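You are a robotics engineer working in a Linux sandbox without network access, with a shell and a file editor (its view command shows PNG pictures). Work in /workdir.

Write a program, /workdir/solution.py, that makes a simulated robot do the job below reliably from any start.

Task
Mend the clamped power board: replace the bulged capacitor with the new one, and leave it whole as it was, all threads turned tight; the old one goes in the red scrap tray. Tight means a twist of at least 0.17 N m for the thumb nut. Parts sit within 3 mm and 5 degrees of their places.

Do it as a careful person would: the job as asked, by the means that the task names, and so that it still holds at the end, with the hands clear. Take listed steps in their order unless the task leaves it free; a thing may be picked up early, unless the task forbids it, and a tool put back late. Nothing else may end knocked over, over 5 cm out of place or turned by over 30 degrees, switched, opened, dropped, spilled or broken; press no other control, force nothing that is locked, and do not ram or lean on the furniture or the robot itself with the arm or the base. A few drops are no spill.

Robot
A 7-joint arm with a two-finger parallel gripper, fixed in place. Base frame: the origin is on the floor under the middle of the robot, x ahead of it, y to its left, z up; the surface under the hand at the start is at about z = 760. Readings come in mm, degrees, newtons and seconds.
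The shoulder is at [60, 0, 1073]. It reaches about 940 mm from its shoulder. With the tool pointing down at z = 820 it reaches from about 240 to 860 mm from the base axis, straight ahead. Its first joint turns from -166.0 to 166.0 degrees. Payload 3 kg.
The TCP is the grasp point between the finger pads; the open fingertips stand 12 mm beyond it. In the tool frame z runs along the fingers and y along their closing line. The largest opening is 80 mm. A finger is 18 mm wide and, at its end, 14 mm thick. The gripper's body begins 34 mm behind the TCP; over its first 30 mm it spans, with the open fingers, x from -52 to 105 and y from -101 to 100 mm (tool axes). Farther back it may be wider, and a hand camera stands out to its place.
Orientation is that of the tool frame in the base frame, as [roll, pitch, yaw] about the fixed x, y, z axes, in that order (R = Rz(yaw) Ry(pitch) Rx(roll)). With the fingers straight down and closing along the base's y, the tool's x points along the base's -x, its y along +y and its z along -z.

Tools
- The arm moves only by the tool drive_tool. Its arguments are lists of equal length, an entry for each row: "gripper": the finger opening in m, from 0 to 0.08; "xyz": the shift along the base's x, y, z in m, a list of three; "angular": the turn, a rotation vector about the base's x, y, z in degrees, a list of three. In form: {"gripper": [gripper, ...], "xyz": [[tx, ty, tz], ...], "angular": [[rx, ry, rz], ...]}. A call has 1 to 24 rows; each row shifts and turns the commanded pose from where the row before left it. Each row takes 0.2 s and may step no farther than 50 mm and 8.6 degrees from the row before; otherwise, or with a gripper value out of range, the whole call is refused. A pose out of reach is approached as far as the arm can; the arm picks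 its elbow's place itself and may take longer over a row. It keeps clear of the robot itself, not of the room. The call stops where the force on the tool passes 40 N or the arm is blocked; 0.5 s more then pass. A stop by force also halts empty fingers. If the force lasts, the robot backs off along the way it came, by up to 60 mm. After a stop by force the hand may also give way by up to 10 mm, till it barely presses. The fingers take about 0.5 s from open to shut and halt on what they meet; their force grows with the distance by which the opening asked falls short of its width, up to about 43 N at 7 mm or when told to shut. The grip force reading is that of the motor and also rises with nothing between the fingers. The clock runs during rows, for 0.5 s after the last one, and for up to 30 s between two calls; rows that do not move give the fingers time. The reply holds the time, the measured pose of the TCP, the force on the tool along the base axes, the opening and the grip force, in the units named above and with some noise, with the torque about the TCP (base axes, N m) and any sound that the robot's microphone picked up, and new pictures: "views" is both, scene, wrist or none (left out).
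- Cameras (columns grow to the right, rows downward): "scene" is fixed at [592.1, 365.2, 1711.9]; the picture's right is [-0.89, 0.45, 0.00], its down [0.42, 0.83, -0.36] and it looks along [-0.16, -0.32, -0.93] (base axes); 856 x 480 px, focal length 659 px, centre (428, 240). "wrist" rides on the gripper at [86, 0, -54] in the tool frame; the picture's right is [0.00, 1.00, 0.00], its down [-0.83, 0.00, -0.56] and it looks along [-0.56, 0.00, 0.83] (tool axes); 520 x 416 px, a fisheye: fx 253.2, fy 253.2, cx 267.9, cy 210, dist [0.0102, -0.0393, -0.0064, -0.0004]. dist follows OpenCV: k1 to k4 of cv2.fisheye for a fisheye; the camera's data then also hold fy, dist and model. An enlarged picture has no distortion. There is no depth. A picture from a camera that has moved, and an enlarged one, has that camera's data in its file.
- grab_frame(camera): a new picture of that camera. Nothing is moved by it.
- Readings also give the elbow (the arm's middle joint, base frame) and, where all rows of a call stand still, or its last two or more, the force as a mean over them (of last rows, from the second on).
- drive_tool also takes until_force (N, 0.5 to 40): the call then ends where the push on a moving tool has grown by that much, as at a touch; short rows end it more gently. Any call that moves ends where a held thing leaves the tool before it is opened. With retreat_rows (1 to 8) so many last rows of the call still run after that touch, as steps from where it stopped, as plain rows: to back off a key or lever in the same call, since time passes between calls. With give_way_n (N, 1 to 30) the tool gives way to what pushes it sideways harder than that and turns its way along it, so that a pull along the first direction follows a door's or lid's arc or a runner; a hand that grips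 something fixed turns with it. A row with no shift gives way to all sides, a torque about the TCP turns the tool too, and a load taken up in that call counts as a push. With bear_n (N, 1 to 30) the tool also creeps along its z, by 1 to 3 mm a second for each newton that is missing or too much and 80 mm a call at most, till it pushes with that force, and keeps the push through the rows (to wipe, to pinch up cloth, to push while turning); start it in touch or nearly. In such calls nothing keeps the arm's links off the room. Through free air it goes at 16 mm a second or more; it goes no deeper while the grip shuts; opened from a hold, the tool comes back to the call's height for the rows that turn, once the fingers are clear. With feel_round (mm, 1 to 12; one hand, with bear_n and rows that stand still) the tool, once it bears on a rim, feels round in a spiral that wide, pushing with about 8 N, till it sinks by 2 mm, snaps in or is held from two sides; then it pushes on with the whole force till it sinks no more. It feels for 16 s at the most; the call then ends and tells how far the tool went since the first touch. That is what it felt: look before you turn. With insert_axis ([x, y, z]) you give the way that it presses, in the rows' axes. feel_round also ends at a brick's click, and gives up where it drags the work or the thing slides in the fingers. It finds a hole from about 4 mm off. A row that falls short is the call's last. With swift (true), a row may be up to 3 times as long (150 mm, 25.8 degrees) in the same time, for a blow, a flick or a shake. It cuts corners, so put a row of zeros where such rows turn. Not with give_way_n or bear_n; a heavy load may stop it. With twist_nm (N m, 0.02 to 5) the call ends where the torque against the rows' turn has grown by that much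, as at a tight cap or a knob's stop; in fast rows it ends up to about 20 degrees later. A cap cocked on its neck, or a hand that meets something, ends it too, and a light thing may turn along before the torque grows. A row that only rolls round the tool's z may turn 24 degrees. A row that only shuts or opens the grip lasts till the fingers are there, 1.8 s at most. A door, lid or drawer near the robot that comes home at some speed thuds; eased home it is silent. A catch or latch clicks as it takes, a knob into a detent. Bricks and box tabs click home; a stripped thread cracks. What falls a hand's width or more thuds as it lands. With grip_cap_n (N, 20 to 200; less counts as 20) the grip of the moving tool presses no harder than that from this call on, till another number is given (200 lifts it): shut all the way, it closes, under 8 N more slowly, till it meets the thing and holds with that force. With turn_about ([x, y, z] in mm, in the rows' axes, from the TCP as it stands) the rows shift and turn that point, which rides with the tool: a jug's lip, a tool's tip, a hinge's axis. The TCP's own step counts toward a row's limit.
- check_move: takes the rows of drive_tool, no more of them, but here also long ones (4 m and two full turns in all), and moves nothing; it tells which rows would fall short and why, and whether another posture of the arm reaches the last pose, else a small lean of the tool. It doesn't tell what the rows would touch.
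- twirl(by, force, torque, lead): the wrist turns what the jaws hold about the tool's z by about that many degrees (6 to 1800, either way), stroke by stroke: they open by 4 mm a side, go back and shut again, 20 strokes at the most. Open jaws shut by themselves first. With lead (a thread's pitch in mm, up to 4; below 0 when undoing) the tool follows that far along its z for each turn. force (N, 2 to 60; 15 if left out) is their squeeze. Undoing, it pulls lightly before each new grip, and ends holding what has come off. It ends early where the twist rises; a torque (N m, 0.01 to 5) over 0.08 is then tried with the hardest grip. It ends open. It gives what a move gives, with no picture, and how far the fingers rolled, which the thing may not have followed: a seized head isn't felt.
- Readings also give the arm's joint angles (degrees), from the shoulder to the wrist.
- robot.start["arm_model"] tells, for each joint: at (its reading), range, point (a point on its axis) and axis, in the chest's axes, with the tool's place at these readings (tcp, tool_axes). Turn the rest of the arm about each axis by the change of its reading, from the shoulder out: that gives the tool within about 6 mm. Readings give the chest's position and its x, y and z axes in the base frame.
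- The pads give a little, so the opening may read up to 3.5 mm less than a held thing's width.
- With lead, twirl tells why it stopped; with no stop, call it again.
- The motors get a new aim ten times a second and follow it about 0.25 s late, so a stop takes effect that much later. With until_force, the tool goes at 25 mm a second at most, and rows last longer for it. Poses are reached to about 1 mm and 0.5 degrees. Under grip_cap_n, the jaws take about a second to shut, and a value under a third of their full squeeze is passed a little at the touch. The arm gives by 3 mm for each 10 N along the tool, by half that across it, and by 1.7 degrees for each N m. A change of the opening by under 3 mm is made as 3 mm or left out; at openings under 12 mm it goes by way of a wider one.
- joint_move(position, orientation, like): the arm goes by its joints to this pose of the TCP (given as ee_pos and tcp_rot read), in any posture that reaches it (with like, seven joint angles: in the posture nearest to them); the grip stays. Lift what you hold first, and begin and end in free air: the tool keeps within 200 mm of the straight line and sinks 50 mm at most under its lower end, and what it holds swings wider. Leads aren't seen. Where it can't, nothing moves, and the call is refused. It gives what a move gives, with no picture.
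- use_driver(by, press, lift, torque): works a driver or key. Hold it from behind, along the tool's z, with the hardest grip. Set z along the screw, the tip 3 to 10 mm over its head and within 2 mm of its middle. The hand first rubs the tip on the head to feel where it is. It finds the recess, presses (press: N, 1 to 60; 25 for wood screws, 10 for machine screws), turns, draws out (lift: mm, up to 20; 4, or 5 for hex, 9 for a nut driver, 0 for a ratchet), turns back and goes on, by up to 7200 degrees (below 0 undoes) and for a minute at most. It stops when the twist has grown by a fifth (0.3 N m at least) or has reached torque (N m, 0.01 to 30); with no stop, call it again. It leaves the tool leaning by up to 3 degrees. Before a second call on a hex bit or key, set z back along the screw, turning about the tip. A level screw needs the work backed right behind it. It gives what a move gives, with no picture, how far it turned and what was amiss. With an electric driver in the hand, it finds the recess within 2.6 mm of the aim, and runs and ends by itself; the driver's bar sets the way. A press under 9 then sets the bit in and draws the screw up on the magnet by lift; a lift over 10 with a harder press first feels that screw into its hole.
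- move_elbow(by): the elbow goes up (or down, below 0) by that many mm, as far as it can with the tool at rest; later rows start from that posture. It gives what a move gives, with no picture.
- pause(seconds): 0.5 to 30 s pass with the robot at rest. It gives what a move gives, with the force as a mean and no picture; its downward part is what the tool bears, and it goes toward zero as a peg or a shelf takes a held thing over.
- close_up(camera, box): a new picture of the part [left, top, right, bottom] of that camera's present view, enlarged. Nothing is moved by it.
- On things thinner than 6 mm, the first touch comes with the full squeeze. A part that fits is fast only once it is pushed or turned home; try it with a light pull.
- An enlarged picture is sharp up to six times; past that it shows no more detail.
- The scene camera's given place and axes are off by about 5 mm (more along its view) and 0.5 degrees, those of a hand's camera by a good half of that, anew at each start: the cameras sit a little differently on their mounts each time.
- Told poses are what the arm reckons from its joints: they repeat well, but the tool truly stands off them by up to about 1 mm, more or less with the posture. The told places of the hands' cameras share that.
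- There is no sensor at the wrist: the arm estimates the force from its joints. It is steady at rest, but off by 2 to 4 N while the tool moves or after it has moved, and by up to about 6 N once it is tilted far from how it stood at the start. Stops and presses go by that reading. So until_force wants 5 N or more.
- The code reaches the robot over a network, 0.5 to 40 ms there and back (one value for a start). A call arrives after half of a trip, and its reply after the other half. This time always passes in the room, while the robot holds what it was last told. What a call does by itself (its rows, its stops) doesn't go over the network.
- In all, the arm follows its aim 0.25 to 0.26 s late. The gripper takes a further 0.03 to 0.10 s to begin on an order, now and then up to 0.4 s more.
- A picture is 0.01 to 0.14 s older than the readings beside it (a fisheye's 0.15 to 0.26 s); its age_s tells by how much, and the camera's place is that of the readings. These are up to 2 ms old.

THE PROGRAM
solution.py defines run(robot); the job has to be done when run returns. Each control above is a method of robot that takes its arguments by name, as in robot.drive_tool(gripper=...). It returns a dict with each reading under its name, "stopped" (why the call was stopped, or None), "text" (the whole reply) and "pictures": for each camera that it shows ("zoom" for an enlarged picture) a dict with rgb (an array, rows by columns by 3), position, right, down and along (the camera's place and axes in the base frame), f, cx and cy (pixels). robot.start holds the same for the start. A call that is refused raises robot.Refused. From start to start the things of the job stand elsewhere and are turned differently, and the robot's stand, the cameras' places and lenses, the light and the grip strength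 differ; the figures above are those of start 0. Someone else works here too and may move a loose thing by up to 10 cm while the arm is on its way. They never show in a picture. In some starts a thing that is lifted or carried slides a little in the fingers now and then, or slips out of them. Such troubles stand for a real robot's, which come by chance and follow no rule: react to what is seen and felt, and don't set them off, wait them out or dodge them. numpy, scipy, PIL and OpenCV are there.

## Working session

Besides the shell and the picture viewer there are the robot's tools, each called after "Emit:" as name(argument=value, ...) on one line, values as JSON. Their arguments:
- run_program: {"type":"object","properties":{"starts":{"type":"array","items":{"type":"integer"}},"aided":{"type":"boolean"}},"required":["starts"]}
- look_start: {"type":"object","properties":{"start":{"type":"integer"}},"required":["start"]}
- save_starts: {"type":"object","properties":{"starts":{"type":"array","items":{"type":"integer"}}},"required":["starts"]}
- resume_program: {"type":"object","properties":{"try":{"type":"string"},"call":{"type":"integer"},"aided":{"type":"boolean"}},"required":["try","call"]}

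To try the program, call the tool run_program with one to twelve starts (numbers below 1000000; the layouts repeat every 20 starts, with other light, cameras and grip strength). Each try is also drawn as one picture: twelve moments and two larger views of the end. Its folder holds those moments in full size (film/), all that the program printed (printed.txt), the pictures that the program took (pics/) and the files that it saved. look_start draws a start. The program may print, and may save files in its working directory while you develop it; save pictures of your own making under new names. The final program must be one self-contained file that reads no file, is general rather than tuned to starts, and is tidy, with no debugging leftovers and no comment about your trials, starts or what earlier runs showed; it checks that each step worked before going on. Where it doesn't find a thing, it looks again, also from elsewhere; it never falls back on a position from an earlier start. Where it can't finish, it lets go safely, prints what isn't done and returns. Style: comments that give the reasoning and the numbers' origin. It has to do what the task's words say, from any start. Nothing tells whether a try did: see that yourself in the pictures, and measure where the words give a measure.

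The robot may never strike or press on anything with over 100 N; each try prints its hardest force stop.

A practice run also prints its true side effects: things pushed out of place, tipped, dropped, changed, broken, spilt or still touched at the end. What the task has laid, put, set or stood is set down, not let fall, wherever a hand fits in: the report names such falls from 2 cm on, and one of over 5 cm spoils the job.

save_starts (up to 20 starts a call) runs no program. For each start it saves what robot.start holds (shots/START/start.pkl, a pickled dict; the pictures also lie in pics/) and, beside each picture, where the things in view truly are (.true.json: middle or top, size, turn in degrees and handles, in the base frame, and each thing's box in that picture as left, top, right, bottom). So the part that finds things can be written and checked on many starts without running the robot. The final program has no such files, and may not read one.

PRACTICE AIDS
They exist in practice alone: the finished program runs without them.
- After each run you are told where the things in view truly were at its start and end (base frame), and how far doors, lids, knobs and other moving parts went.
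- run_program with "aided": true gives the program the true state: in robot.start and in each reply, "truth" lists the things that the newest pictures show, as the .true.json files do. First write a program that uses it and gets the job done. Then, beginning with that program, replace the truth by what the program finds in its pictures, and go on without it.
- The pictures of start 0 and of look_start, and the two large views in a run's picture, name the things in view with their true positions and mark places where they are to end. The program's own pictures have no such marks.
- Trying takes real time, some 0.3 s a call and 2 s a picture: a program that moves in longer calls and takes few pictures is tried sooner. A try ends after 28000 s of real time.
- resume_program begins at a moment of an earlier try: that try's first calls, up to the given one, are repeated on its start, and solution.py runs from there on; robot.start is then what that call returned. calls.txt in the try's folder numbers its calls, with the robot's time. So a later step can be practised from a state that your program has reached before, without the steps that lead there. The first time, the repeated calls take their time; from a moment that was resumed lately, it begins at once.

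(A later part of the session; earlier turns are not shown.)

```bash
cd /workdir && cat src/g_worker.py
```

```text
# ---------------------------------------------------------------- handling the parts

class Worker:
    """Finds, takes and sets down the parts, wherever and however they lie."""

    CROSSING = 100.0    # with its lowest point this far over the table, the hand clears the nuts
    HIGH = 265.0        # and at this height the cabinet
    PLAY = 9.0          # the fingers open this much wider than what they take

    def __init__(self, robot):
        self.robot, self.arm, self.bench = robot, Arm(robot), Bench()
        self.overviews = []

    # ------------------------------------------------------------ getting about

    def way_to(self, goal):
        """The ends of a free way across, to be reached by going straight up and left straight down."""
        arm, part = self.arm, self.arm.held
        points = np.vstack([hand_points(arm.opening)] + ([part.in_hand(part.points)] if part else []))
        solids = self.bench.solids(part)
        for floor in (self.CROSSING, self.HIGH):
            ends = [p.shifted(UP * max(0, TABLE + floor - p(points)[:, 2].min())) for p in (arm.pose, goal)]
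            across = arm.path(*ends, 32.0)
            if self.bench.gaps(np.array([p(points) for p in across[1:]]), solids).min() > 5:
                down = self.bench.gaps(np.array([p(HAND) for p in arm.path(ends[1], goal, 15.0)]), solids)
                return ends if down.min() > 1.5 and arm.reaches([*across[::3], ends[1], goal]) else None
        return None

    def travel(self, choices):
        """Goes to the cheapest goal that can be reached. A choice is (cost, goal, ...); gives the one taken."""
        arm, refused = self.arm, []
        for choice in sorted(choices, key=lambda c: c[0] + arm.strain(c[1])):
            goal = choice[1]
            if len(refused) > 40 or any(np.all(np.less(goal.gap_to(other), (30, 12))) for other in refused):
                continue
            way = self.way_to(goal)
            if way is None:
                refused.append(goal)
                continue
            if way[0].p[2] > arm.pose.p[2] + 2:
                arm.shift(way[0].p - arm.pose.p, 25.0)
            arm.go(way[1])
            if way[1].p[2] > goal.p[2] + 2 and arm.feel_to(goal.p, force=10.0) > 4:
                raise Trouble("the hand met something on its way down")
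            return choice
        raise Trouble("the hand can't get there")

    def view_from(self, point, heading, swing=180, height=55.0):
        """Brings the camera to point's side toward heading, or up to swing degrees from that."""
        z = max(point[2] + height, TABLE + self.CROSSING + TIP)
        self.travel([(0.04 * (abs(turn) + np.hypot(x, y) + up),
                      hand_at([*point[:2], z + up], heading + turn) * Pose((-x, y, 0)))
                     for turn, x, y, up in product(range(-swing, swing + 1, 30), (0, 45, 90), (0, -60, 60), (0, 50))])

    def overview(self, x=0.0):
        """From here the hand's camera takes in the board and 400 mm of table to each side."""
        board = self.bench.board
        self.view_from(board((x, -15, 0)), board.yaw - 90, swing=30, height=self.HIGH + 15)
        return self.arm.look()

    def remember(self, x=0.0):
        """Keeps an overview, to tell later what has changed. The tray and the holder are loose too."""
        self.arm.opening = 20.0
        view = self.overview(x)
        self.overviews.append((self.arm.pose, view))
        self.find_vessels(view)
        return view

    def find_vessels(self, view):
        bench = self.bench
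        tray = find_reddish(view, bench.board.p, 0.7 * TRAY_RIM, (115, 140))
        holder = find_reddish(view, bench.board.p, HOLDER_TOP, (60, 66))
        bench.tray, bench.tray_sides = tray or (bench.tray, bench.tray_sides)
        bench.holder = holder[0] if holder else bench.holder

    # ------------------------------------------------------------ finding a part

    def measure(self, shape, guess, slack, reach, radius=22.0, under=6.0):
        """Fits shape to a close-up round guess, from which it may be up to reach mm away."""
        view = self.arm.look_at(guess((0, 0, -under)), radius + reach / 2)
        return Fit([view], shape, best_shift(view, shape, guess, reach)[0], slack)

    def picture_of(self, part, pose, margin):
        return self.arm.look_at(pose(part.middle), part.height / 2 + margin) if part.round else self.arm.look()

    def face(self, part, pose):
        """Looks from the table's front; at the bar, from its side."""
        front = self.bench.board.yaw - 90
        heading = front if part.round else front + wrap(2 * (pose.yaw - 90 - front)) / 2
        self.view_from(pose(part.middle), heading, height=55.0 if part.round else 75.0)

    def is_still_at(self, part, pose):
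        """The part's pose if it lies about as expected."""
        self.face(part, pose)
        view = self.picture_of(part, pose, 24.0)
        starts = (pose, best_shift(view, part.shape, pose, 12)[0])
        fit = best_of(part.fit([view], start, 3, 2, 1, 3) for start in starts)
        return fit.pose if fit.share > 0.65 else None

    def recognise(self, part, place):
        """The part's pose if it lies near place in any way. Clutter can pass for it from one side,
        so it has to show from others too; that also tells a capacitor's top from its foot."""
        arm, middle = self.arm, place(part.middle)
        self.face(part, place)
        views, starts = [self.picture_of(part, place, 45.0)], []
        sight = middle - views[0].camera.p
        for R, level in product(part.attitudes(place.yaw), range(0, 46 if part.round else 76, 15)):
            guess = part.laid(R, np.array([*middle[:2], TABLE + level]))
            guess = guess.shifted([*sight[:2] * (guess(part.middle) - middle)[2] / sight[2], 0])
            starts.append(best_shift(views[0], part.shape, guess, 35))
        starts = [pose for pose, _ in sorted(starts, key=lambda start: -start[1])[:30]]
        fits = [part.fit(views, pose, 4, 8, 10, 10) for pose in starts]
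        fits = sorted((fit for fit in fits if self.could_be(part, fit.pose)), key=lambda fit: -fit.share)[:6]
        if not fits or fits[0].share < 0.45:
            return None
        heading = heading_of(arm.pose)
        for turn in (110, -110):
            try:
                self.view_from(fits[0].pose(part.middle), heading + turn, swing=60)
            except Trouble:
                continue
            views.append(self.picture_of(part, fits[0].pose, 30.0))
        starts = [fit.pose for fit in fits] + [part.overturned(fit.pose) for fit in fits if not part.two_faced]
        fits = [part.fit(views, pose, 3, 4, 6, 6, reaches=(28, 20, 14, 10, 7, 5, 3, 3, 2)) for pose in starts]
        fit = best_of(part.shaken(views, fit) for fit in sorted(fits, key=lambda fit: -fit.share)[:4])
        # Clutter gets up to half of an outline right, a part itself two thirds and more.
        return fit.pose if fit.share > 0.57 and self.could_be(part, fit.pose) else None

    def could_be(self, part, pose):
        """Not if that would be inside the table, the board or something else that is known."""
        bench = self.bench
        return (bench.gaps(pose(part.middle), bench.solids(part)) > -1 or pose.gap_to(part.home)[0] < 10) \
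            and pose(part.points)[:, 2].min() > TABLE - 4

    def places_to_search(self, part):
        """Under where it was last, then wherever the table differs from how it looked before."""
        board = self.bench.board
        level = upright((0, 0, 0), part.pose.yaw).R
        spot = part.pose(part.middle)
        yield part.laid(level, np.array([*spot[:2], TABLE + PCB_TOP * self.bench.over_board(part)]))
        footprint = ring(7, (0,), 8) if part.round else grid(np.linspace(-100, 100, 30), (-2, 2))
        for tool, before in (self.overviews[-1], *self.overviews[:3]):
            self.arm.opening = 20.0
            self.travel([(0, tool)])
            self.arm.settle(tool)
            view = self.arm.look()
            self.find_vessels(view)
            changes = find_changes(before, view, board, footprint, (0,) if part.round else range(0, 180, 3))
            yield from (part.laid(change.R, change.p - UP * 10) for change in changes[:8])

    def find(self, part):
        self.arm.opening = 60.0
        pose = None if part.lost else self.is_still_at(part, part.pose)
        if pose is None:
            part.lost, tried = True, []
            for place in self.places_to_search(part):
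                if any(np.all(np.less(place.gap_to(other), (15, 8 if not part.round else 999))) for other in tried):
                    continue
                tried.append(place)
                self.arm.opening = 60.0
                try:
                    pose = self.recognise(part, place)
                except Trouble:
                    continue
                if pose:
                    break
            else:
                raise Trouble(f"the {part.name} isn't to be found")
        part.pose, part.lost = part.named_anew(pose), False
        if part is self.bench.new and part.pose.tilt < 45:
            self.find_stripe(part)

    def find_stripe(self, cap):
        """Goes round an upright capacitor until its stripe shows."""
        for side in (-90, 0, 180, 90, -135, -45, 45, 135):
            self.view_from(cap.pose.p, cap.pose.yaw + side, swing=30)
            view = self.picture_of(cap, cap.pose, 8.0)
            near = bearing(cap.pose.inverse()(view.camera.p))
            fits = [Fit([view], keyed_cap_shape, cap.pose * upright((0, 0, 0), near + 90 + spin), (1, 1, 0.5, 0.5, 0.5, 5))
                    for spin in range(-40, 41, 5)]
            fit = max(fits, key=lambda f: f.shares.get("stripe", 0) + f.share)
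            # A glint has edges too, but only the stripe is grey all across: far greener than the blue sleeve.
            stripe, beside = (np.median(view.colours(fit.pose(np.array(
                [polar(12.43, a - 90, z) for a in angles for z in range(-25, -4, 3)])))[0][:, 1])
                for angles in (range(-14, 15, 4), (-34, -29, -24, 24, 29, 34)))
            if fit.shares.get("stripe", 0) > 0.6 and stripe > 1.25 * beside:
                cap.pose = fit.pose
                return
        raise Trouble("the capacitor's stripe isn't to be seen")

    # ------------------------------------------------------------ taking and setting down

    def refit(self, part, guess, slack, others):
        """Measures a part that lies in or just under the fingers. If it doesn't show clearly at
        guess, the fit is begun again from the other poses."""
        shape = keyed_cap_shape if part is self.bench.new and part.hold.use == "fitting" else part.shape
        views = [self.picture_of(part, guess, 16.0)]
        fit = Fit(views, shape, guess, slack)
        if fit.share < 0.75:
            fit = best_of([fit] + [Fit(views, shape, pose, slack) for pose in others])
        if not part.round:
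            # The wide picture places the bar roughly, close-ups of its two holes finely.
            views += [self.arm.look_at(fit.pose((x, 0, 0)), 16.0) for x in (-STUD_X, STUD_X)]
            fit.pose = Fit(views, shape, fit.pose, slack).pose
        return best_of([fit])

    def take(self, part):
        """Takes the part in the fitting hold if there is room for that, else as best it can."""
        arm, bench = self.arm, self.bench
        solids, choices = bench.solids(part), []
        bonus = {"fitting": 20, "raising": 12 * (part is bench.new), "moving": 0}
        wishes = [(hold.cost - bonus[hold.use] + 8 * (play < self.PLAY), hold, play)
                  for hold, play in product(part.holds(part.pose), (self.PLAY, 4.0))]
        for cost, hold, play in sorted(wishes, key=lambda wish: wish[0]):
            tool = part.pose * hold.tool
            room = bench.room(tool, hold.width + play, solids) if len(choices) < 80 else -np.inf
            if room > 0:
                choices.append((cost - room, tool * Pose((0, 0, -32)), hold, play))
        if not choices:
            raise Trouble(f"there is no room for the fingers at the {part.name}")
        arm.opening = 40.0
        _, _, part.hold, play = self.travel(choices)
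        arm.opening = part.hold.width + play
        if not part.mounted:
            # A last look from close by, as it may have been moved while the hand was on its way.
            around = [part.pose.shifted(by) for by in grid((-3, -1.5, 0, 1.5, 3), (-3, -1.5, 0, 1.5, 3))]
            fit = self.refit(part, part.pose, part.slack(part.pose, 2, 0.5, 0.3, 1), around)
            if fit.share < 0.45:
                raise Trouble(f"the {part.name} isn't where it was a moment ago")
            part.pose = fit.pose
        part.mounted = False
        tool = part.pose * part.hold.tool
        arm.settle(tool * Pose((0, 0, -28)))
        if arm.feel_to(tool.p, force=8.0, way=tool.R[:, 2]) > 3:
            raise Trouble(f"the fingers landed on something at the {part.name}")
        self.lift(part)

    def lift(self, part):
        """Shuts the fingers on the part, checks its width, and draws it out of its place."""
        arm = self.arm
        # Pins bear what it takes to press them home, but needn't bear the full grip.
        arm.grip(0.0, grip_cap_n=200 if part.two_faced or part.hold.width == part.width else 20)
        if not -4 < arm.reply["width"] - part.hold.width < 2:
            arm.grip(part.hold.width + self.PLAY)
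            raise Trouble(f"the fingers missed the {part.name}")
        # Shutting centres it between the pads.
        part.in_hand = arm.pose.inverse() * part.pose
        part.in_hand.p[1] -= part.in_hand(part.middle)[1]
        arm.held = part
        # A capacitor leaves its socket at some 13 N; what takes much more is caught.
        if arm.shift(UP * 22, 3.0, until_force=30):
            self.release(part)
            raise Trouble(f"the {part.name} is stuck")

    def release(self, part):
        arm = self.arm
        part.pose, arm.held = arm.pose * part.in_hand, None
        arm.grip(part.hold.width + 3)
        arm.grip(part.hold.width + self.PLAY)
        arm.shift(-30 * arm.pose.R[:, 2])

    def check_hold(self, part):
        """Measures how the part sits in the fingers now. It may have slid or tipped between the pads."""
        arm = self.arm
        arm.steady()
        slid = [(arm.pose * Pose((x, 0, 0), turned("y", pitch)) * part.in_hand).shifted(-UP * sunk)
                for sunk, x, pitch in product(np.arange(-1.5, 13, 1.5), (0, -3, 3), (0, -5, 5))]
        fit = self.refit(part, arm.pose * part.in_hand, (3, 3, 3, 2, 2, 2) if part.round else (3, 1, 3, 0.5, 2, 0.5), slid)
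        if fit.share < 0.5:
            raise Trouble(f"the {part.name} doesn't show in the fingers as it should")
        part.in_hand = arm.pose.inverse() * fit.pose
        # Past this the hand would have to lean into its neighbours.
        if part.in_hand.gap_to(part.hold.tool.inverse())[1] > 8:
            raise Trouble(f"the {part.name} has tipped too far in the fingers")

    def seats_for(self, part, poses, over):
        """Choices for bringing the held part over one of these poses."""
        solids, choices = self.bench.solids(part), []
        for cost, pose in poses:
            tool = pose * part.in_hand.inverse()
            room = self.bench.room(tool.shifted(UP * 2), part.hold.width + self.PLAY, solids)
            if room > 0:
                choices.append((cost - room, over(tool), pose))
        return choices

    def lower_into(self, part, seat, depth, force=5.0):
        """Lowers the held part into a fit that is depth mm deep. The fits have about 1.2 mm of
        play each way, so if it rests on the rim, it is tried again a little to each side."""
        arm = self.arm
        self.check_hold(part)
        for offset in ((0, 0), (0, 0), (1, 0), (-1, 0), (0, 1), (0, -1), (1, 1), (-1, -1)):
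            arm.go((seat * part.in_hand.inverse()).shifted(UP * (depth + 12)), 15.0)
            self.check_hold(part)
            tool = seat * Pose((*offset, 0)) * part.in_hand.inverse()
            arm.settle(tool.shifted(UP * (depth + 3)))
            # The arm gives by up to 0.4 mm for each newton.
            if arm.feel_to(tool.p, past=1 + 0.5 * force, force=force) < min(2.5, 0.6 * depth):
                return
            arm.shift(UP * 8, 4.0)
        raise Trouble(f"the {part.name} doesn't go in")

    def spots_for(self, part):
        """Poses on the bare table where the part could lie as it lay before, each with a cost."""
        bench, R = self.bench, levelled(part.pose.R)
        free, solids = bench.free_space(part), bench.solids(part)
        places = bench.board(grid(np.arange(-300, 381, 20), np.arange(-120, 161, 5)))
        raising = [h for h in part.holds(Pose(R=R)) if h.use == "raising" and part is bench.new]
        for heading in range(0, 360, 45):
            turn = wrap(bench.board.yaw + heading - heading_of(Pose(R=R) * part.in_hand.inverse()))
            shape = part.laid(turned("z", turn) @ R, np.zeros(3))
            space = free(places[:, None] + shape(part.points)).min(axis=1)
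            costs = 0.02 * np.linalg.norm(places - part.pose(part.middle), axis=1) - 0.3 * np.minimum(space, 36)
            ranking = costs + 0.1 * np.maximum(0, 380 - np.hypot(*places.T[:2]))
            for i in [i for i in np.argsort(ranking) if space[i] > 15][:120:4]:
                pose, cost = shape.shifted(places[i]), costs[i] + 0.01 * abs(turn)
                if raising:
                    # It is to be taken again from there, with the hand leaning.
                    tool = pose * min(raising, key=lambda h: h.cost).tool
                    cost += 2 * self.arm.strain(tool) - bench.room(tool, part.width + self.PLAY, solids)
                if cost < np.inf:
                    yield cost, pose

    def set_down(self, part, poses):
        """Sets the held part down at the best of these poses."""
        arm = self.arm
        pose = self.travel(self.seats_for(part, poses, lambda tool: tool.shifted(UP * 20)))[2]
        # It may have slid down in the fingers by a centimetre.
        if arm.feel_to((pose * part.in_hand.inverse()).p, past=8.0) > 14:
            self.bench.fixed.append(part.solid(pose))
            raise Trouble(f"the {part.name} landed on something")
        self.release(part)

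    def park(self, part):
        """Gets the held part out of the hand: the new capacitor upright in its holder if the hold
        allows that, anything else on the table."""
        bench = self.bench
        if part is bench.new:
            top = bench.holder.p + UP * CAP_TOP_IN_HOLDER
            # The camera sees past the capacitor to the holder only while the hand stands back.
            choices = self.seats_for(part, [(0, upright(top, yaw)) for yaw in range(0, 360, 15)],
                                     lambda tool: (tool * Pose((0, 0, -60))).shifted(UP * 25))
            if choices:
                seat = self.travel(choices)[2]
                recess = self.measure(recess_shape, upright(bench.holder.p + UP * HOLDER_TOP), (2, 2, 1, 0, 0, 0), 15)
                if recess.share > 0.4:
                    top = recess.pose.p + UP * (CAP_TOP_IN_HOLDER - HOLDER_TOP)
                    self.lower_into(part, Pose(top, seat.R), HOLDER_TOP + CAP_HEIGHT + PIN_LENGTH - CAP_TOP_IN_HOLDER)
                    self.release(part)
                    return
        self.set_down(part, self.spots_for(part))

    def tip_over(self, part):
        """A nut or bar on its edge, or a capacitor on its head, is tipped over if it stands on the
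        table with room round it. Pushed from the side it would only slide, so the fingertips press
        on the last 4 mm of its top and draw that over its foot. Gives whether that was done."""
        arm, bench, corners = self.arm, self.bench, part.pose(part.points)
        if part.pose.tilt < (45 if part.two_faced else 135) or corners[:, 2].min() > TABLE + 3:
            return False
        free, solids, middle = bench.free_space(part), bench.solids(part), part.pose(part.middle)
        tall, thick = (part.width, part.height) if part.two_faced else (part.height, part.width)
        choices = []
        for way in (bearing(part.pose.R[:, 2]) + np.array([0, 180]) if part.two_faced else range(0, 360, 45)):
            foot = upright([*middle[:2], TABLE], way) * Pose((thick / 2, 0, 0))
            # Each of the parts falls at 30 to 35 degrees. A fingertip's edge is 9 mm from the tool's axis.
            swing = [foot(turned("y", angle) @ (-4, 0, tall) + (9, 0, TIP)) for angle in range(0, 43, 6)]
            space = min(free(corners + polar(reach, way, 0)).min() for reach in (-tall, tall + 5))
            for heading in (way, way + 180):
                room = min(bench.room(hand_at(point, heading), 0.0, solids) for point in swing[::7])
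                if room > 0 and space > 5:
                    choices.append((-room - 0.2 * min(space, 40), hand_at(swing[0] + UP * 8, heading), swing))
        if choices:
            arm.opening = 0.0
            _, over, swing = self.travel(choices)
            arm.settle(over)
            if arm.feel_to(swing[0], past=4.0, force=5.0) < 3:
                # 2 mm past the touch, the arm presses with about 7 N.
                arm.drive([Pose(swing[0] + UP * 2), *map(Pose, swing)], rest=1)
            arm.shift(UP * 30)
            part.lost = True
        return bool(choices)
```

```bash
cd /workdir && cat src/h_job.py; cat dev/mk.sh; ls dev; cat dev/harness.py 2>/dev/null
```

```text
# ---------------------------------------------------------------- the job

class Repair(Worker):

    def __init__(self, robot):
        super().__init__(robot)
        self.tightened = []

    def steps(self):
        """Each step is a part, a test of how that part lies, and what to do while the test fails."""
        bench = self.bench
        (first, second), bar, old, new = bench.nuts, bench.bar, bench.old, bench.new

        def is_off(part):
            return not bench.over_board(part)

        return [("take off the first nut", first, is_off, self.take_off),
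                ("take off the second nut", second, is_off, self.take_off),
                ("lift off the bar", bar, is_off, self.take_off),
                ("put the bulged capacitor in the tray", old, bench.in_tray, self.scrap),
                ("fit the new capacitor", new, self.is_home, self.plug_in),
                ("put the bar back", bar, self.is_home, self.lay_bar),
                ("tighten the first nut", first, self.is_tight, self.screw_on),
                ("tighten the second nut", second, self.is_tight, self.screw_on),
                ("see that the bulged capacitor is still in the tray", old, bench.in_tray, self.scrap)]

    def work_on(self, part, is_done, act):
        """Looks and acts by turns. Trouble only costs a round, as the next starts from what it sees."""
        last = "it doesn't get there"
        for attempt in range(14):
            try:
                if self.arm.held:
                    self.park(self.arm.held)
                if attempt == 0:
                    self.remember()
                if not part.mounted:
                    self.find(part)
                    if is_done(part):
                        return
                act(part)
            except (Trouble, self.robot.Refused) as trouble:
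                last = trouble
                print(f"Trying again: {trouble}.")
        raise Trouble(last)

    def let_go(self):
        """Ends with the hand empty and up. What it holds is set down, if need be right where it is."""
        arm = self.arm
        for act in (lambda part: self.set_down(part, self.spots_for(part)), self.set_down_here):
            try:
                if arm.held:
                    act(arm.held)
            except (Trouble, self.robot.Refused) as trouble:
                print(f"While letting go: {trouble}.")
        if not arm.held:
            arm.shift(UP * max(0, TABLE + self.HIGH - arm.pose.p[2]), 25.0, until_force=15)

    def set_down_here(self, part):
        self.arm.feel_to(np.array([*self.arm.pose.p[:2], TABLE]))
        self.release(part)

    # ------------------------------------------------------------ the survey

    def survey(self):
        bench = self.bench
        self.find_board()
        self.calibrate()
        views = [self.remember(x) for x in (-160, 160, 0)]
        if not (bench.tray and bench.holder):
            raise Trouble("the red tray or the new capacitor's holder isn't to be seen")
        bench.new.pose = upright(bench.holder.p + UP * CAP_TOP_IN_HOLDER, bench.board.yaw)
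        bench.plan, bench.wood = find_wood(views[-1], bench.board)
        self.find_bulged()
        # The bar needs the longest free place, so that is kept for it.
        bar = bench.bar
        bar.hold = next(hold for hold in bar.holds(bar.pose) if hold.use == "fitting")
        bar.in_hand = bar.hold.tool.inverse()
        choices = self.seats_for(bar, self.spots_for(bar), lambda tool: tool)
        if not choices:
            raise Trouble("there is no free place for the bar")
        bar.spot = min(choices, key=lambda c: c[0] + self.arm.strain(c[1]))[2]

    def find_board(self):
        """The board's rough frame. If the arm hides it, the arm swings aside and both cameras look again."""
        arm, bench, pictures = self.arm, self.bench, self.robot.start["pictures"]
        views, z = [View(pictures["scene"]), View(pictures["wrist"])], TABLE + self.HIGH + 35
        arm.shift(UP * max(0, z - arm.pose.p[2]), 30.0)
        for swing in (-50, 50, 0, None):
            for view in views:
                score, board = find_board(view, (400, 0), 600, 5, np.arange(0, 360, 4))
                if score > 0.75:
                    arm.go(hand_at([*board((0, -30, 0))[:2], z], board.yaw - 90))
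                    score, board = find_board(arm.look(), board.p, 40, 2, board.yaw + np.arange(-10, 10.1))
                if score > 0.75:
                    bench.board = board
                    return
            if swing is not None:
                arm.go(hand_at(polar(450, swing, z + 50), swing + 180))
                views = [arm.look(), View(self.robot.grab_frame(camera="scene")["pictures"]["scene"])]
        raise Trouble("the board isn't to be seen")

    def calibrate(self):
        """Seen from several sides, a nut only stays in its place if the camera's mount is right.
        This gives the mount's error, and the two studs as the arm reckons them."""
        arm, bench, sightings = self.arm, self.bench, []
        tops = [bench.board((x, 0, NUT_TOP)) for x in (STUD_X, -STUD_X)]

        def sight(i, reach):
            fit = self.measure(nut_shape, upright(tops[i]), (5, 5, 5, 0, 0, 0), reach)
            if fit.share > 0.55:
                told = fit.outlines[0].view.told
                sightings.append((i, told, told.inverse()(fit.pose.p)))
                tops[i] = fit.pose.p
            return fit.share > 0.55

        # Far off to the sides of the picture, the nuts show how the camera is rolled.
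        self.travel([(0, hand_at(bench.board((0, 0, 150)), bench.board.yaw - 90))])
        for i in (0, 1):
            sight(i, 16)
        for i, headings in ((1, (-90, -170, -10)), (0, (-10, -90, -170))):
            seen = 0
            for heading in headings:
                tool = hand_at([*tops[i][:2], TABLE + NUT_TOP + 32], bench.board.yaw + heading)
                if arm.turn_to(tool)[1] < 156 and self.way_to(tool):
                    arm.go(tool)
                    seen += sight(i, 12)
            if seen < 2:
                raise Trouble("a thumb nut doesn't show where it should be")

        def misfits(x):
            # The mount is good to about 3 mm and 0.3 degrees. Turns about the vertical can't tell
            # height, so the nuts' own height stands in. x[12] takes up an error of scale.
            terms = [x[:3] / 2.5, x[3:6] / 0.3, [(x[8] - TABLE - NUT_TOP) / 0.7, (x[11] - x[8]) / 0.3, x[12] / 0.005]]
            for i, told, seen_at in sightings:
                miss = told.nudged(x[:6]).inverse()(x[6 + 3 * i:9 + 3 * i]) - seen_at * (1 + x[12])
                depth = miss @ unit(seen_at)
                terms += [(miss - depth * unit(seen_at)) / 0.12, [depth / 0.4]]
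            return np.concatenate(terms)

        x = least_squares(misfits, np.r_[np.zeros(6), tops[0], tops[1], 0], loss="soft_l1", f_scale=2, x_scale="jac").x
        studs = x[6:12].reshape(2, 3)
        if abs(np.linalg.norm(studs[0] - studs[1]) - 2 * STUD_X) > 2:
            raise Trouble("the nuts aren't as far apart as the bar's holes")
        arm.mount_error = x[:6]
        bench.board = upright(studs.mean(axis=0) - UP * NUT_TOP, bearing(studs[0] - studs[1]))
        for nut, stud in zip(bench.nuts, studs):
            nut.pose = nut.home = upright(stud, bench.board.yaw - 90)
        bench.bar.pose = bench.bar.home = bench.board * Pose((0, 0, BAR_TOP))

    def find_bulged(self):
        """The sound capacitors are blue; the bulged one has leaked and is brown all over."""
        bench, board = self.bench, self.bench.board
        self.view_from(board((0, 0, 70)), board.yaw - 90, swing=0)
        view = self.arm.look_at(board((0, 0, 48)), 75)
        front = np.array([polar(12.4, a, z) for a in range(-140, -39, 5) for z in range(38, 60, 2)])
        blue = [np.percentile(blueness(view.colours(board(front + (x, 0, 0)))[0]), 85) for x in SOCKETS_X]
        brownest, *others = np.argsort(blue)
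        if blue[others[0]] - blue[brownest] < 0.12:
            raise Trouble("no capacitor stands out as bulged")
        bench.old.pose = bench.old.home = bench.new.home = board * Pose((SOCKETS_X[brownest], 0, CAP_TOP))
        bench.fixed = [post(board, SOCKETS_X[i], CAP_WIDTH / 2, CAP_TOP) for i in others]

    # ------------------------------------------------------------ the nuts

    @staticmethod
    def is_on_stud(nut):
        x, y, rise = nut.pose.p - nut.home.p
        return np.hypot(x, y) < 2.5 and -2 < rise < THREAD_LENGTH + 2 and nut.pose.tilt < 10

    def is_tight(self, nut):
        return nut in self.tightened and self.is_on_stud(nut) and nut.pose.p[2] < nut.home.p[2] + 2

    def turn_nut(self, nut, sign, torque):
        """Gives the nut up to two and a half turns with the hand on the stud's axis; the thread is
        M6, with a pitch of 1 mm. Gives why the turning ended and how far the fingers rolled."""
        arm = self.arm
        arm.free_shoulder()
        # The tool drifts and leans a little in the strokes, so it is set anew each time.
        arm.settle(hand_at([*nut.home.p[:2], nut.pose.p[2] + 0.5], heading_of(arm.pose)))
        why, rolled = arm.twirl(by=900 * sign, force=25, torque=torque, lead=1.0 * sign)
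        nut.pose = upright([*nut.home.p[:2], nut.pose.p[2] - sign * rolled / 360], nut.home.yaw)
        if "come off" not in why:
            arm.grip(NUT_WIDTH + 14)
            fit = self.measure(nut_shape, nut.pose, (2, 2, 4, 0, 0, 0), 6)
            nut.pose = fit.pose
            if fit.share < 0.4 or not self.is_on_stud(nut):
                raise Trouble("the nut doesn't show on its stud")
        return why, rolled

    def reach_for_stud(self, nut):
        self.arm.opening, nut.mounted = NUT_WIDTH + 14, False
        self.travel([(0.05 * abs(turn), hand_at(nut.pose.p + UP * 16, nut.home.yaw + turn)) for turn in (0, 30, -30)])

    def unscrew(self, nut):
        arm = self.arm
        self.reach_for_stud(nut)
        for _ in range(8):
            if "come off" in self.turn_nut(nut, -1, 0.6)[0]:
                nut.pose = upright(arm.pose.p - UP * 0.5, heading_of(arm.pose))
                nut.hold = Hold(nut.pose.inverse() * arm.pose, NUT_WIDTH, 0, "fitting")
                self.lift(nut)
                return
        raise Trouble("the nut doesn't come off")

    def screw_on(self, nut):
        if self.is_on_stud(nut):
            self.reach_for_stud(nut)
            for _ in range(8):
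                # 0.17 N m is asked for; the pads begin to slip at about 0.35.
                why, rolled = self.turn_nut(nut, 1, 0.26)
                if "torque asked" in why and rolled < 30 and nut.pose.p[2] < nut.home.p[2] + 1:
                    self.tightened.append(nut)
                    return
            raise Trouble("the nut doesn't get tight")
        if self.fetch(nut):
            top = nut.home.p + UP * THREAD_LENGTH
            seats = [(0.05 * abs(turn), upright(top, nut.home.yaw + turn - heading_of(nut.hold.tool))) for turn in (0, 30, -30)]
            seat = self.travel(self.seats_for(nut, seats, lambda tool: tool.shifted(UP * 25)))[2]
            self.lower_into(nut, seat, STUD_TOP + NUT_HEIGHT - NUT_TOP - THREAD_LENGTH)
            self.release(nut)

    # ------------------------------------------------------------ the other parts

    @staticmethod
    def is_home(part):
        """Within 2 mm and 4 degrees: the task's bounds, less what the measuring may be off.
        The bar is the same either way round."""
        homes = [part.home] + [part.home * upright((0, 0, 0), 180)] * part.two_faced
        return any(np.all(np.less(part.pose.gap_to(home), (2.0, 4.0))) for home in homes)

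    def fetch(self, part):
        """Takes the part for fitting. If it lies wrongly for that, it is brought one move
        nearer to lying right instead. Gives whether it is now held, ready to be fitted."""
        if self.tip_over(part):
            return False
        self.take(part)
        if part.hold.use != "fitting":
            self.park(part)
        return self.arm.held is part

    def take_off(self, part):
        if part in self.bench.nuts and self.is_on_stud(part):
            self.unscrew(part)
        else:
            self.take(part)
        self.park(part)

    def scrap(self, old):
        bench, R = self.bench, levelled(old.pose.R)
        self.take(old)
        self.view_from(bench.tray.p, bench.board.yaw - 90, height=180.0)
        self.find_vessels(self.arm.look())
        floor = bench.tray.p + UP * TRAY_FLOOR
        self.set_down(old, [(0.01 * abs(turn), old.laid(turned("z", turn) @ R, floor)) for turn in range(-180, 180, 30)])

    def plug_in(self, new):
        if not self.fetch(new):
            return
        self.travel(self.seats_for(new, [(0, new.home)], lambda tool: tool.shifted(UP * 55)))
        socket = self.measure(socket_shape, new.home.shifted(-UP * CAP_HEIGHT), (2, 2, 0.5, 0, 0, 0), 4, 18, 0)
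        if socket.share < 0.4:
            raise Trouble("the socket doesn't show as free")
        seat = Pose([*socket.pose.p[:2], new.home.p[2]], new.home.R)
        # The socket's springs take about 15 N.
        self.lower_into(new, seat, PIN_LENGTH, force=24.0)
        self.release(new)

    def lay_bar(self, bar):
        if self.fetch(bar):
            homes = [(0, bar.home), (15, bar.home * upright((0, 0, 0), 180))]
            seat = self.travel(self.seats_for(bar, homes, lambda tool: tool.shifted(UP * 35)))[2]
            self.lower_into(bar, seat, STUD_TOP + BAR_HEIGHT - BAR_TOP)
            self.release(bar)


def run(robot):
    repair = Repair(robot)
    steps = repair.steps()
    try:
        repair.survey()
        while steps:
            repair.work_on(*steps[0][1:])
            steps.pop(0)
        print("The board is mended.")
    except (Trouble, robot.Refused) as trouble:
        print(f"Stopped: {trouble}. Not done: " + "; ".join(step[0] for step in steps) + ".")
    repair.let_go()
#!/bin/bash
# mk.sh [clean]
cd /workdir
if [ "$1" = clean ]; then cat src/*.py > solution.py; else cat src/*.py dev/harness.py $1 > solution.py; fi
python -m py_compile solution.py && wc -l solution.py
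cal013.pkl
ed.py
harness.py
lg.sh
lib0.py
meas.py
mk.sh
mont.py
ortho.py
pv.py
shares.py
sol_018.py
sol_034.py
sum.sh
t.png
t.py
t_rec.py
tab.py
tile.py
v.py
x_tip.py


# ======== DEV HARNESS ========
import pickle as _pk, traceback as _tb, sys as _sys, os as _os, time as _time, glob as _glob
np.set_printoptions(suppress=True, precision=2, linewidth=220)
_log = open('log.txt', 'w'); _st = dict(n=0, job=None, truth={}, hook=None, calls=0, now={})
def L(*a): print(*a, file=_log, flush=True)
_skip = ('_who','call','drive','__init__','run','_run0','<lambda>','<module>','<listcomp>','fitinit','<genexpr>','work_on','_work','_best','best_of','_measure','picture_of','_wrap')
def _who():
    names = [f.name for f in _tb.extract_stack()[::-1] if f.filename == _who.__code__.co_filename and f.name not in _skip]
    return '<'.join(names)[:46]
def _rel(P):
    j = _st['job']
    return j.bench.board.inverse() * P if j and j.bench.board else P
def _ps(P, flip=False):
    P = _rel(P); R = P.R @ (OVER if flip else np.eye(3))
    if not flip and P.tilt > 40: return '(%.1f %.1f %.1f|tilt %.0f z->%.1f x->%.1f)' % (*P.p, P.tilt, bearing(R[:, 2]), bearing(R[:, 0]))
    h = heading_of(Pose(R=R @ OVER)); r = Rotation.from_matrix(turned('z', -h) @ R).as_rotvec(degrees=True)
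    return '(%.1f %.1f %.1f|%.1f r%.1f p%.1f)' % (*P.p, h, r[0], r[1])
def _tr(t):
    c = t.get('centre') or t.get('top'); P = _rel(upright(c, t.get('yaw', 0)))
    return '%s(%.0f %.0f %.0f|%.0f t%s)' % (t['name'][:14], *P.p, P.yaw, t.get('tilt'))
class _Spy:
    def __init__(s, r): s.r = r; s.start = r.start; s.Refused = r.Refused
    def __getattr__(s, name):
        f = getattr(s.r, name)
        def call(**k):
            if _st['hook'] and name == 'drive_tool':
                r = _st['hook'](s, k)
                if r is not None: return r
            _st['n'] += 1; n = _st['n']
            try: r = f(**k)
            except s.Refused as e: L(n, '!!! REFUSED', name, _who(), e); raise
            if name in ('grab_frame', 'close_up'):
                pic = list(r['pictures'].values())[0]; pic['n'] = n; a = _st['job'].arm; b = _st['job'].bench.board
                ok, enc = cv2.imencode('.png', pic['rgb'][:, :, ::-1])
                _pk.dump(dict(pic={**pic, 'rgb': enc}, p=a.pose.p, R=a.pose.R, err=a.mount_error, who=_who(), board=(b.p, b.R) if b else None, truth=r.get('truth')), open('v%04d.pkl' % n, 'wb'))
                L(n, name, _who())
            elif name == 'check_move':
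                if 'every row' not in r['text']: L(n, 'CHECK', _who(), r['text'][:230].replace('\n', ' '))
            elif 'ee_pos' in r:
                ex = {x: r[x] for x in r if x in ('heard', 'fingers rolled')}
                L(n, 't%.0f' % r['time'], _who(), _ps(Pose(r['ee_pos'], turned('xyz', r['tcp_rot'])), True), 'F', r['wrist_force'], 'w', r['width'], r['gripper_force'], 'q7', r['joint angles'][-1] if name != 'twirl' else r['joint angles'], ex or '', (r['stopped'] or '')[:110])
            for t in r.get('truth', []):
                if any(w in t['name'] for w in ('nut', 'bar', 'capac', 'tray')):
                    key = (t['name'], tuple(t.get('centre', ())), t.get('yaw'), t.get('tilt'))
                    if key not in _st['truth']: _st['truth'][key] = 1; L('      TRUTH', _tr(t))
            return r
        return call
def _show(s, tag=''):
    if not s.outlines: L('      FIT none'); return s
    h = _st['job'].arm.pose * Pose(R=OVER); q = h.inverse() * s.pose
    L('      FIT', tag, s.shape.__name__, [o.view.data.get('n') for o in s.outlines], _ps(s.pose), 'd', s.pose.p - s.guess.p, 'hand', q.p, '%.2f' % s.share, {str(k): round(float(v), 2) for k, v in sorted(s.shares.items())})
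    for o in s.outlines:
        im = np.ascontiguousarray(o.view.data['rgb'][:, :, ::-1])
        for p in Outline(o.view, s.shape, s.pose).pixels: cv2.circle(im, (int((p[0] - .5) * 16), int((p[1] - .5) * 16)), 14, (0, 255, 0), -1, cv2.LINE_AA, 4)
        cv2.imwrite('f%04d.jpg' % o.view.data.get('n', 0), im)
    return s
_fit0 = Fit.__init__
def fitinit(s, views, shape, guess, *a, **k):
    s.shape, s.guess = shape, guess; _fit0(s, views, shape, guess, *a, **k)
Fit.__init__ = fitinit
_best0 = best_of
def _best(fits):
    f = _best0(fits)
    return f if _tb.extract_stack()[-2].name == 'shaken' else _show(f)
best_of = _best
_m0 = Worker.measure
def _measure(s, *a, **k): return _show(_m0(s, *a, **k))
Worker.measure = _measure
def _note(cls, name, text):
    f = getattr(cls, name)
    def _wrap(s, *a, **k):
        t = _time.process_time(); r = f(s, *a, **k); L('    >>', name, text(s, r, *a), 'cpu %.1f' % (_time.process_time() - t)); return r
    setattr(cls, name, _wrap)
_note(Worker, 'find', lambda s, r, p: p.name + ' ' + _ps(p.pose) + ' mid ' + str(_rel(p.pose)(p.middle)))
_note(Worker, 'recognise', lambda s, r, p, at: '%s at %s -> %s' % (p.name, _ps(at), r and _ps(r)))
_note(Worker, 'take', lambda s, r, p: '%s %s w%s tool %s %s' % (p.name, p.hold.use, p.hold.width, p.hold.tool.p, Rotation.from_matrix(p.hold.tool.R @ OVER).as_rotvec(degrees=True)))
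_note(Worker, 'check_hold', lambda s, r, p: 'off nominal %.1f mm %.1f deg' % p.in_hand.gap_to(p.hold.tool.inverse()))
_note(Worker, 'tip_over', lambda s, r, p: r)
_note(Worker, 'park', lambda s, r, p: p.name + _ps(p.pose))
_rep0 = Worker.__init__
def _repinit(s, r): _st['job'] = s; _rep0(s, r)
Worker.__init__ = _repinit
_tr0 = Trouble.__init__
def _trinit(s, *a): L('!!! TROUBLE', *a); Exception.__init__(s, *a)
Trouble.__init__ = _trinit
def _save(j, name):
    _pk.dump(dict(bench=j.bench, overviews=[(p, v.data, v.told.inverse() * v.camera) for p, v in j.overviews], err=j.arm.mount_error, opening=j.arm.opening, n=_st['n']), open(name, 'wb'))
_fw0 = find_wood
def find_wood(view, board):
    plan, wood = _fw0(view, board); im = plan.rgb[::-1, :, ::-1].copy(); im2 = im.copy(); im2[~wood[::-1]] = (255, 0, 255)
    cv2.imwrite('wood.png', np.hstack([im, im2]).astype(np.uint8)); return plan, wood
_w0 = Repair.work_on
def _work(s, part, *a):
    L('==== STEP', part.name, a[1].__name__, 'after call', _st['n'])
    return _w0(s, part, *a)
Repair.work_on = _work
_run0 = run
def run(robot):
    try: _run0(_Spy(robot))
    finally:
        j = _st['job']; b = j.bench; L('mount', j.arm.mount_error, 'board', b.board and (b.board.p, b.board.yaw), 'spot', b.bar.spot and _ps(b.bar.spot), 'cpu', _time.process_time())
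```

```bash
cd /workdir && cat dev/v.py dev/ed.py dev/sum.sh dev/lg.sh dev/t_rec.py dev/shares.py; ls; ls runs 2>/dev/null | tail -20; nproc
```

```text
import pickle, json, glob, os, sys
for f in sorted(glob.glob('/workdir/src/[a-e]_*.py')): exec(compile(open(f).read(),f,'exec'))
np.set_printoptions(suppress=True,precision=2,linewidth=170)
def LV(n,err=np.zeros(6)):
    d=pickle.load(open(n+'.pkl','rb')); v=View(d['pic'],err); v.tool=Pose(d['p'],d['R']); return v
def draw(view,shape,pose,scale=1,im=None,col=(0,255,0)):
    if im is None: im=cv2.resize(np.ascontiguousarray(view.data['rgb'][:,:,::-1]),None,fx=scale,fy=scale,interpolation=cv2.INTER_CUBIC)
    o=Outline(view,shape,pose)
    for p in o.pixels: cv2.circle(im,(int((p[0]*scale-0.5)*16),int((p[1]*scale-0.5)*16)),16,col,-1,cv2.LINE_AA,4)
    return im
def sheet(ims,cols,w,out='/workdir/dev/t.png'):
    ims=[cv2.resize(i,(w,int(i.shape[0]*w/i.shape[1])),interpolation=cv2.INTER_AREA) for i in ims]
    h=max(i.shape[0] for i in ims); ims=[cv2.copyMakeBorder(i,0,h-i.shape[0],0,0,0) for i in ims]
    while len(ims)%cols: ims.append(np.zeros_like(ims[0]))
    cv2.imwrite(out,np.vstack([np.hstack(ims[j:j+cols]) for j in range(0,len(ims),cols)]))
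def LR(run,n):
    f=glob.glob('/workdir/runs/%s*/v%04d.pkl'%(run,n))[0] if isinstance(run,str) and not run.endswith('.pkl') else run
    d=pickle.load(open(f,'rb')); pic=dict(d['pic']); pic['rgb']=cv2.imdecode(pic['rgb'],1)[:,:,::-1].copy()
    v=View(pic,d['err']); v.tool=Pose(d['p'],d['R']); v.who=d['who']; v.board=d['board'] and Pose(*d['board']); return v
def sub(f, a, b):
    f='/workdir/src/'+f
    import glob; f=glob.glob(f+'*')[0]
    s=open(f).read(); assert s.count(a)==1,(f,a[:60],s.count(a)); open(f,'w').write(s.replace(a,b))
def between(f, a, b, new):
    import glob; f=glob.glob('/workdir/src/'+f+'*')[0]
    s=open(f).read(); assert s.count(a)==1,(f,a,s.count(a)); i=s.index(a); j=s.index(b,i) if b else len(s)
    open(f,'w').write(s[:i]+new+s[j:])
#!/bin/bash
# sum.sh run-prefix : troubles and recognitions per try
for r in /workdir/runs/$1*; do echo "== $(basename $r) $(tail -1 $r/printed.txt | cut -c1-100) $(tail -1 $r/log.txt | grep -o 'spot.*')"; grep -n "TROUBLE\|REFUSED\|>> recognise\|>> tip_over True\|passed its limit\|INJECT${2:+\\|$2}" $r/log.txt | cut -c1-${W:-170} | head -${N:-14}; done
#!/bin/bash
# lg.sh rundir pattern count [nth]
f=$(ls -d /workdir/runs/$1* | head -1)/log.txt
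n=$(grep -n -- "$2" $f | sed -n "${4:-1}p" | cut -d: -f1)
sed -n "$n,+$3p" $f | grep -v ' close_up \| grab_frame \| steady<' | grep -v "${X:-zzzz}" | sed 's/stopped in row/row/; s/the force on the tool changed by as much as was asked.*/touch/; s/<travel//; s/go<settle/settle/; s/shift<feel_to/feel/' | cut -c1-${W:-210}
exec(open('/workdir/dev/v.py').read())
import re, time
from multiprocessing import Pool
cases=[]
for f in sorted(glob.glob('/workdir/runs/%s/log.txt'%(sys.argv[1] if len(sys.argv)>1 else '02[89]*'))):
    ls=open(f).read().split('\n'); run=f.split('/')[-2]; ns=[]
    for l in ls:
        m=re.match(r'(\d+) (close_up|grab_frame) .*recognise',l)
        if m: ns.append(int(m.group(1)))
        m=re.match(r'\s+>> recognise (.*) at \((\S+) (\S+) (\S+)\|(\S+) ',l)
        if m: cases.append((run,ns,m.group(1),[float(x) for x in m.groups()[1:]])); ns=[]
def shaken(views, part, fit):
    for _ in range(4):
        steps=np.vstack([np.eye(6)*k for k in (1,-1)])*(4,4,4,10,10,0) if part.round else np.vstack([np.eye(6)*k for k in (1,-1)])*(5,4,4,0,3,0)
        other=best_of(Fit(views,part.shape,fit.pose.nudged(s),part.slack(fit.pose,3,4,6,6)) for s in steps)
        if other.share<fit.share+0.01: break
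        fit=other
    return fit
def slack(self,pose,*a):
    s=resting(pose,*a); s[3]*=self.round; return s
Part.slack=slack
def one(c):
    run,ns,name,at=c; t0=time.process_time()
    B=Bench(); part={p.name:p for p in B.parts}[name]
    views=[LR(run,n) for n in ns]; b=views[0].board
    T=pickle.load(open(glob.glob('/workdir/runs/%s/v%04d.pkl'%(run,ns[0]))[0],'rb'))['truth'] or []
    place=b*upright(at[:3],at[3]); middle=place(part.middle)
    T=[t for t in T if name in t['name']]; t=min(T,key=lambda t:np.linalg.norm(np.array(t['centre'])-middle)) if T else None
    sight=middle-views[0].camera.p; starts=[]
    for R, level in product(part.attitudes(place.yaw), range(0, 46 if part.round else 76, 15)):
        guess = part.laid(R, np.array([*middle[:2], TABLE + level]))
        guess = guess.shifted([*sight[:2] * (guess(part.middle) - middle)[2] / sight[2], 0])
        starts.append(best_shift(views[0], part.shape, guess, 35))
    starts = [pose for pose, _ in sorted(starts, key=lambda start: -start[1])[:30]]
    fits = [Fit(views[:1], part.shape, pose, part.slack(pose, 4, 8, 10, 10)) for pose in starts]
    fits = sorted((fit for fit in fits if fit.pose(part.points)[:,2].min()>TABLE-4), key=lambda fit: -fit.share)[:6]
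    s1=fits[0].share; t1=time.process_time()
    starts = [pose for fit in fits for pose in (fit.pose, part.overturned(fit.pose))[:2-part.two_faced]]
    fits=sorted((Fit(views, part.shape, pose, part.slack(pose, 3, 4, 6, 6),(28,20,14,10,7,5,3,3,2)) for pose in starts),key=lambda f:-f.share)
    s2=fits[0].share
    fit=best_of(shaken(views,part,f) for f in fits[:4])
    P=b.inverse()*fit.pose
    ims=[draw(v,part.shape,fit.pose) for v in views]
    return '%s %s %s %.2f %.2f %.2f mid %s tilt %.0f z->%.0f | truth %s t%s cpu %.0f %.0f'%(run,ns,name[:6],s1,s2,fit.share,P(part.middle).round(0),P.tilt,bearing(P.R[:,2]),t and b.inverse()(t['centre']).round(0),t and t['tilt'],t1-t0,time.process_time()-t1), ims
cv2.setNumThreads(1)
with Pool(os.cpu_count()) as p: R=p.map(one,cases,1)
for r in R: print(r[0])
pickle.dump(R,open('/tmp/rec.pkl','wb'))
import re,sys,glob,collections,numpy as np
D=collections.defaultdict(list)
for pat in sys.argv[1:]:
  for f in glob.glob('/workdir/runs/%s*/log.txt'%pat):
    who={}; last={}
    for l in open(f):
        m=re.match(r'(\d+) (close_up|grab_frame) (\S+)',l)
        if m: who[int(m.group(1))]=[w for w in m.group(3).split('<') if w not in('look','look_at','refit','measure')][0]
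        m=re.match(r'\s+FIT +(\S+) \[(\d+).*\] (\d\.\d\d) \{',l)
        if m: last[int(m.group(2))]=(m.group(1),float(m.group(3)))
    for n,(s,v) in last.items(): D[who[n][:12],s].append(v)
for k in sorted(D): v=np.sort(D[k]); print(k,len(v),v[:9].tolist(),'med',np.median(v))
__pycache__
dev
pics
runs
shots
solution.py
src
src_old_018
start0
029_start11
029_start14
029_start6
029_start8
030_start14
031_start14
032_start14
033_start11
034_start11
034_start14
034_start6
034_start8
035_start100
035_start101
035_start102
035_start103
035_start104
035_start105
035_start107
035_start109
2
```

```bash
cd /workdir && N=40 dev/sum.sh 035_start104; grep -n "grab_frame.*overview" runs/035_start104/log.txt | head -30; python dev/shares.py 034 035
```

```text
== 035_start104 Stopped: the thumb nut isn't to be found. Not done: tighten the second nut; see that the bulged capa spot (180.0 -90.0 8.0|0.0 r0.0 p0.0) cpu 941.890082776
233:    >> recognise bulged capacitor at (-225.3 21.4 41.0|0.5 r0.0 p0.0) -> (-222.9 11.8 15.7|tilt 89 z->90.4 x->116.2) cpu 18.0
466:!!! TROUBLE the thumb nut isn't where it was a moment ago
475:    >> recognise thumb nut at (20.3 -95.2 14.0|-90.0 r0.0 p0.0) -> None cpu 5.0
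495:    >> recognise thumb nut at (294.0 36.0 14.0|90.0 r0.0 p0.0) -> None cpu 10.6
506:    >> recognise thumb nut at (-92.0 14.0 44.0|90.0 r0.0 p0.0) -> None cpu 10.6
521:    >> recognise thumb nut at (260.0 26.0 14.0|90.0 r0.0 p0.0) -> None cpu 10.6
532:    >> recognise thumb nut at (-142.0 26.0 44.0|90.0 r0.0 p0.0) -> None cpu 12.6
546:    >> recognise thumb nut at (278.0 28.0 14.0|90.0 r0.0 p0.0) -> None cpu 18.1
557:    >> recognise thumb nut at (-114.0 16.0 44.0|90.0 r0.0 p0.0) -> None cpu 14.1
558:!!! TROUBLE the thumb nut isn't to be found
562:    >> recognise thumb nut at (20.3 -95.2 14.0|-90.0 r0.0 p0.0) -> None cpu 5.2
576:    >> recognise thumb nut at (12.0 -82.0 14.0|90.0 r0.0 p0.0) -> None cpu 13.2
580:    >> recognise thumb nut at (10.0 -110.0 14.0|90.0 r0.0 p0.0) -> None cpu 5.3
594:    >> recognise thumb nut at (282.0 36.0 14.0|90.0 r0.0 p0.0) -> None cpu 11.0
608:    >> recognise thumb nut at (260.0 28.0 14.0|90.0 r0.0 p0.0) -> None cpu 12.9
619:    >> recognise thumb nut at (-142.0 26.0 44.0|90.0 r0.0 p0.0) -> None cpu 11.7
635:    >> recognise thumb nut at (-114.0 16.0 44.0|90.0 r0.0 p0.0) -> None cpu 11.0
636:!!! TROUBLE the thumb nut isn't to be found
640:    >> recognise thumb nut at (20.3 -95.2 14.0|-90.0 r0.0 p0.0) -> None cpu 4.3
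654:    >> recognise thumb nut at (450.0 -46.1 14.0|90.0 r0.0 p0.0) -> None cpu 4.5
665:    >> recognise thumb nut at (-102.0 -14.0 44.0|90.0 r0.0 p0.0) -> None cpu 8.7
676:    >> recognise thumb nut at (-92.0 18.0 44.0|90.0 r0.0 p0.0) -> None cpu 9.8
692:    >> recognise thumb nut at (260.0 26.0 14.0|90.0 r0.0 p0.0) -> None cpu 8.8
703:    >> recognise thumb nut at (-142.0 24.0 44.0|90.0 r0.0 p0.0) -> None cpu 13.0
719:    >> recognise thumb nut at (270.0 38.0 14.0|90.0 r0.0 p0.0) -> None cpu 11.7
720:!!! TROUBLE the thumb nut isn't to be found
724:    >> recognise thumb nut at (20.3 -95.2 14.0|-90.0 r0.0 p0.0) -> None cpu 5.2
744:    >> recognise thumb nut at (294.0 26.0 14.0|90.0 r0.0 p0.0) -> None cpu 10.9
755:    >> recognise thumb nut at (-92.0 18.0 44.0|90.0 r0.0 p0.0) -> None cpu 12.6
771:    >> recognise thumb nut at (260.0 26.0 14.0|90.0 r0.0 p0.0) -> None cpu 11.7
782:    >> recognise thumb nut at (-142.0 24.0 44.0|90.0 r0.0 p0.0) -> None cpu 13.3
798:    >> recognise thumb nut at (278.0 28.0 14.0|90.0 r0.0 p0.0) -> None cpu 9.4
809:    >> recognise thumb nut at (-114.0 16.0 44.0|90.0 r0.0 p0.0) -> None cpu 12.9
810:!!! TROUBLE the thumb nut isn't to be found
814:    >> recognise thumb nut at (20.3 -95.2 14.0|-90.0 r0.0 p0.0) -> None cpu 5.4
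822:    >> recognise thumb nut at (10.0 -82.0 14.0|90.0 r0.0 p0.0) -> None cpu 5.3
836:    >> recognise thumb nut at (286.0 36.0 14.0|90.0 r0.0 p0.0) -> None cpu 11.6
852:    >> recognise thumb nut at (260.0 26.0 14.0|90.0 r0.0 p0.0) -> None cpu 10.6
863:    >> recognise thumb nut at (-142.0 26.0 44.0|90.0 r0.0 p0.0) -> None cpu 12.5
879:    >> recognise thumb nut at (-114.0 16.0 44.0|90.0 r0.0 p0.0) -> None cpu 12.1
44:37 grab_frame look<overview<remember<survey
47:41 grab_frame look<overview<remember<survey
50:45 grab_frame look<overview<remember<survey
57:53 grab_frame look<overview<remember
102:88 grab_frame look<overview<remember
153:127 grab_frame look<overview<remember
187:152 grab_frame look<overview<remember
238:192 grab_frame look<overview<remember
302:238 grab_frame look<overview<remember
362:282 grab_frame look<overview<remember
452:348 grab_frame look<overview<remember
('check_hold', 'bar_shape') 25 [0.45, 0.76, 0.83, 0.87, 0.87, 0.88, 0.88, 0.88, 0.89] med 0.9
('check_hold', 'keyed_cap_shape') 25 [0.76, 0.79, 0.79, 0.79, 0.8, 0.81, 0.81, 0.81, 0.81] med 0.83
('check_hold', 'nut_shape') 46 [0.91, 0.91, 0.92, 0.92, 0.92, 0.93, 0.93, 0.93, 0.94] med 0.96
('is_still_at', 'bar_shape') 38 [0.51, 0.92, 0.92, 0.93, 0.93, 0.93, 0.93, 0.94, 0.94] med 0.99
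('is_still_at', 'cap_shape') 47 [0.14, 0.14, 0.15, 0.15, 0.16, 0.16, 0.17, 0.18, 0.18] med 0.76
('is_still_at', 'nut_shape') 95 [0.02, 0.88, 0.88, 0.88, 0.89, 0.89, 0.9, 0.9, 0.91] med 0.94
('plug_in', 'socket_shape') 13 [0.99, 0.99, 0.99, 1.0, 1.0, 1.0, 1.0, 1.0, 1.0] med 1.0
('recognise', 'bar_shape') 3 [0.36, 0.62, 0.96] med 0.62
('recognise', 'cap_shape') 18 [0.64, 0.64, 0.65, 0.68, 0.68, 0.7, 0.7, 0.7, 0.7] med 0.705
('recognise', 'nut_shape') 64 [0.2, 0.2, 0.21, 0.21, 0.22, 0.22, 0.22, 0.22, 0.23] med 0.32
('sight', 'nut_shape') 96 [0.85, 0.88, 0.89, 0.89, 0.89, 0.89, 0.89, 0.9, 0.9] med 0.93
('take', 'bar_shape') 14 [0.58, 0.9, 0.93, 0.97, 0.98, 0.98, 0.99, 1.0, 1.0] med 0.995
('take', 'cap_shape') 1 [0.76] med 0.76
('take', 'keyed_cap_shape') 13 [0.65, 0.65, 0.66, 0.68, 0.69, 0.69, 0.69, 0.7, 0.7] med 0.69
('take', 'nut_shape') 24 [0.02, 0.93, 0.93, 0.93, 0.93, 0.94, 0.94, 0.95, 0.95] med 0.97
('turn_nut', 'nut_shape') 147 [0.71, 0.84, 0.84, 0.84, 0.85, 0.85, 0.88, 0.88, 0.88] med 0.96
```

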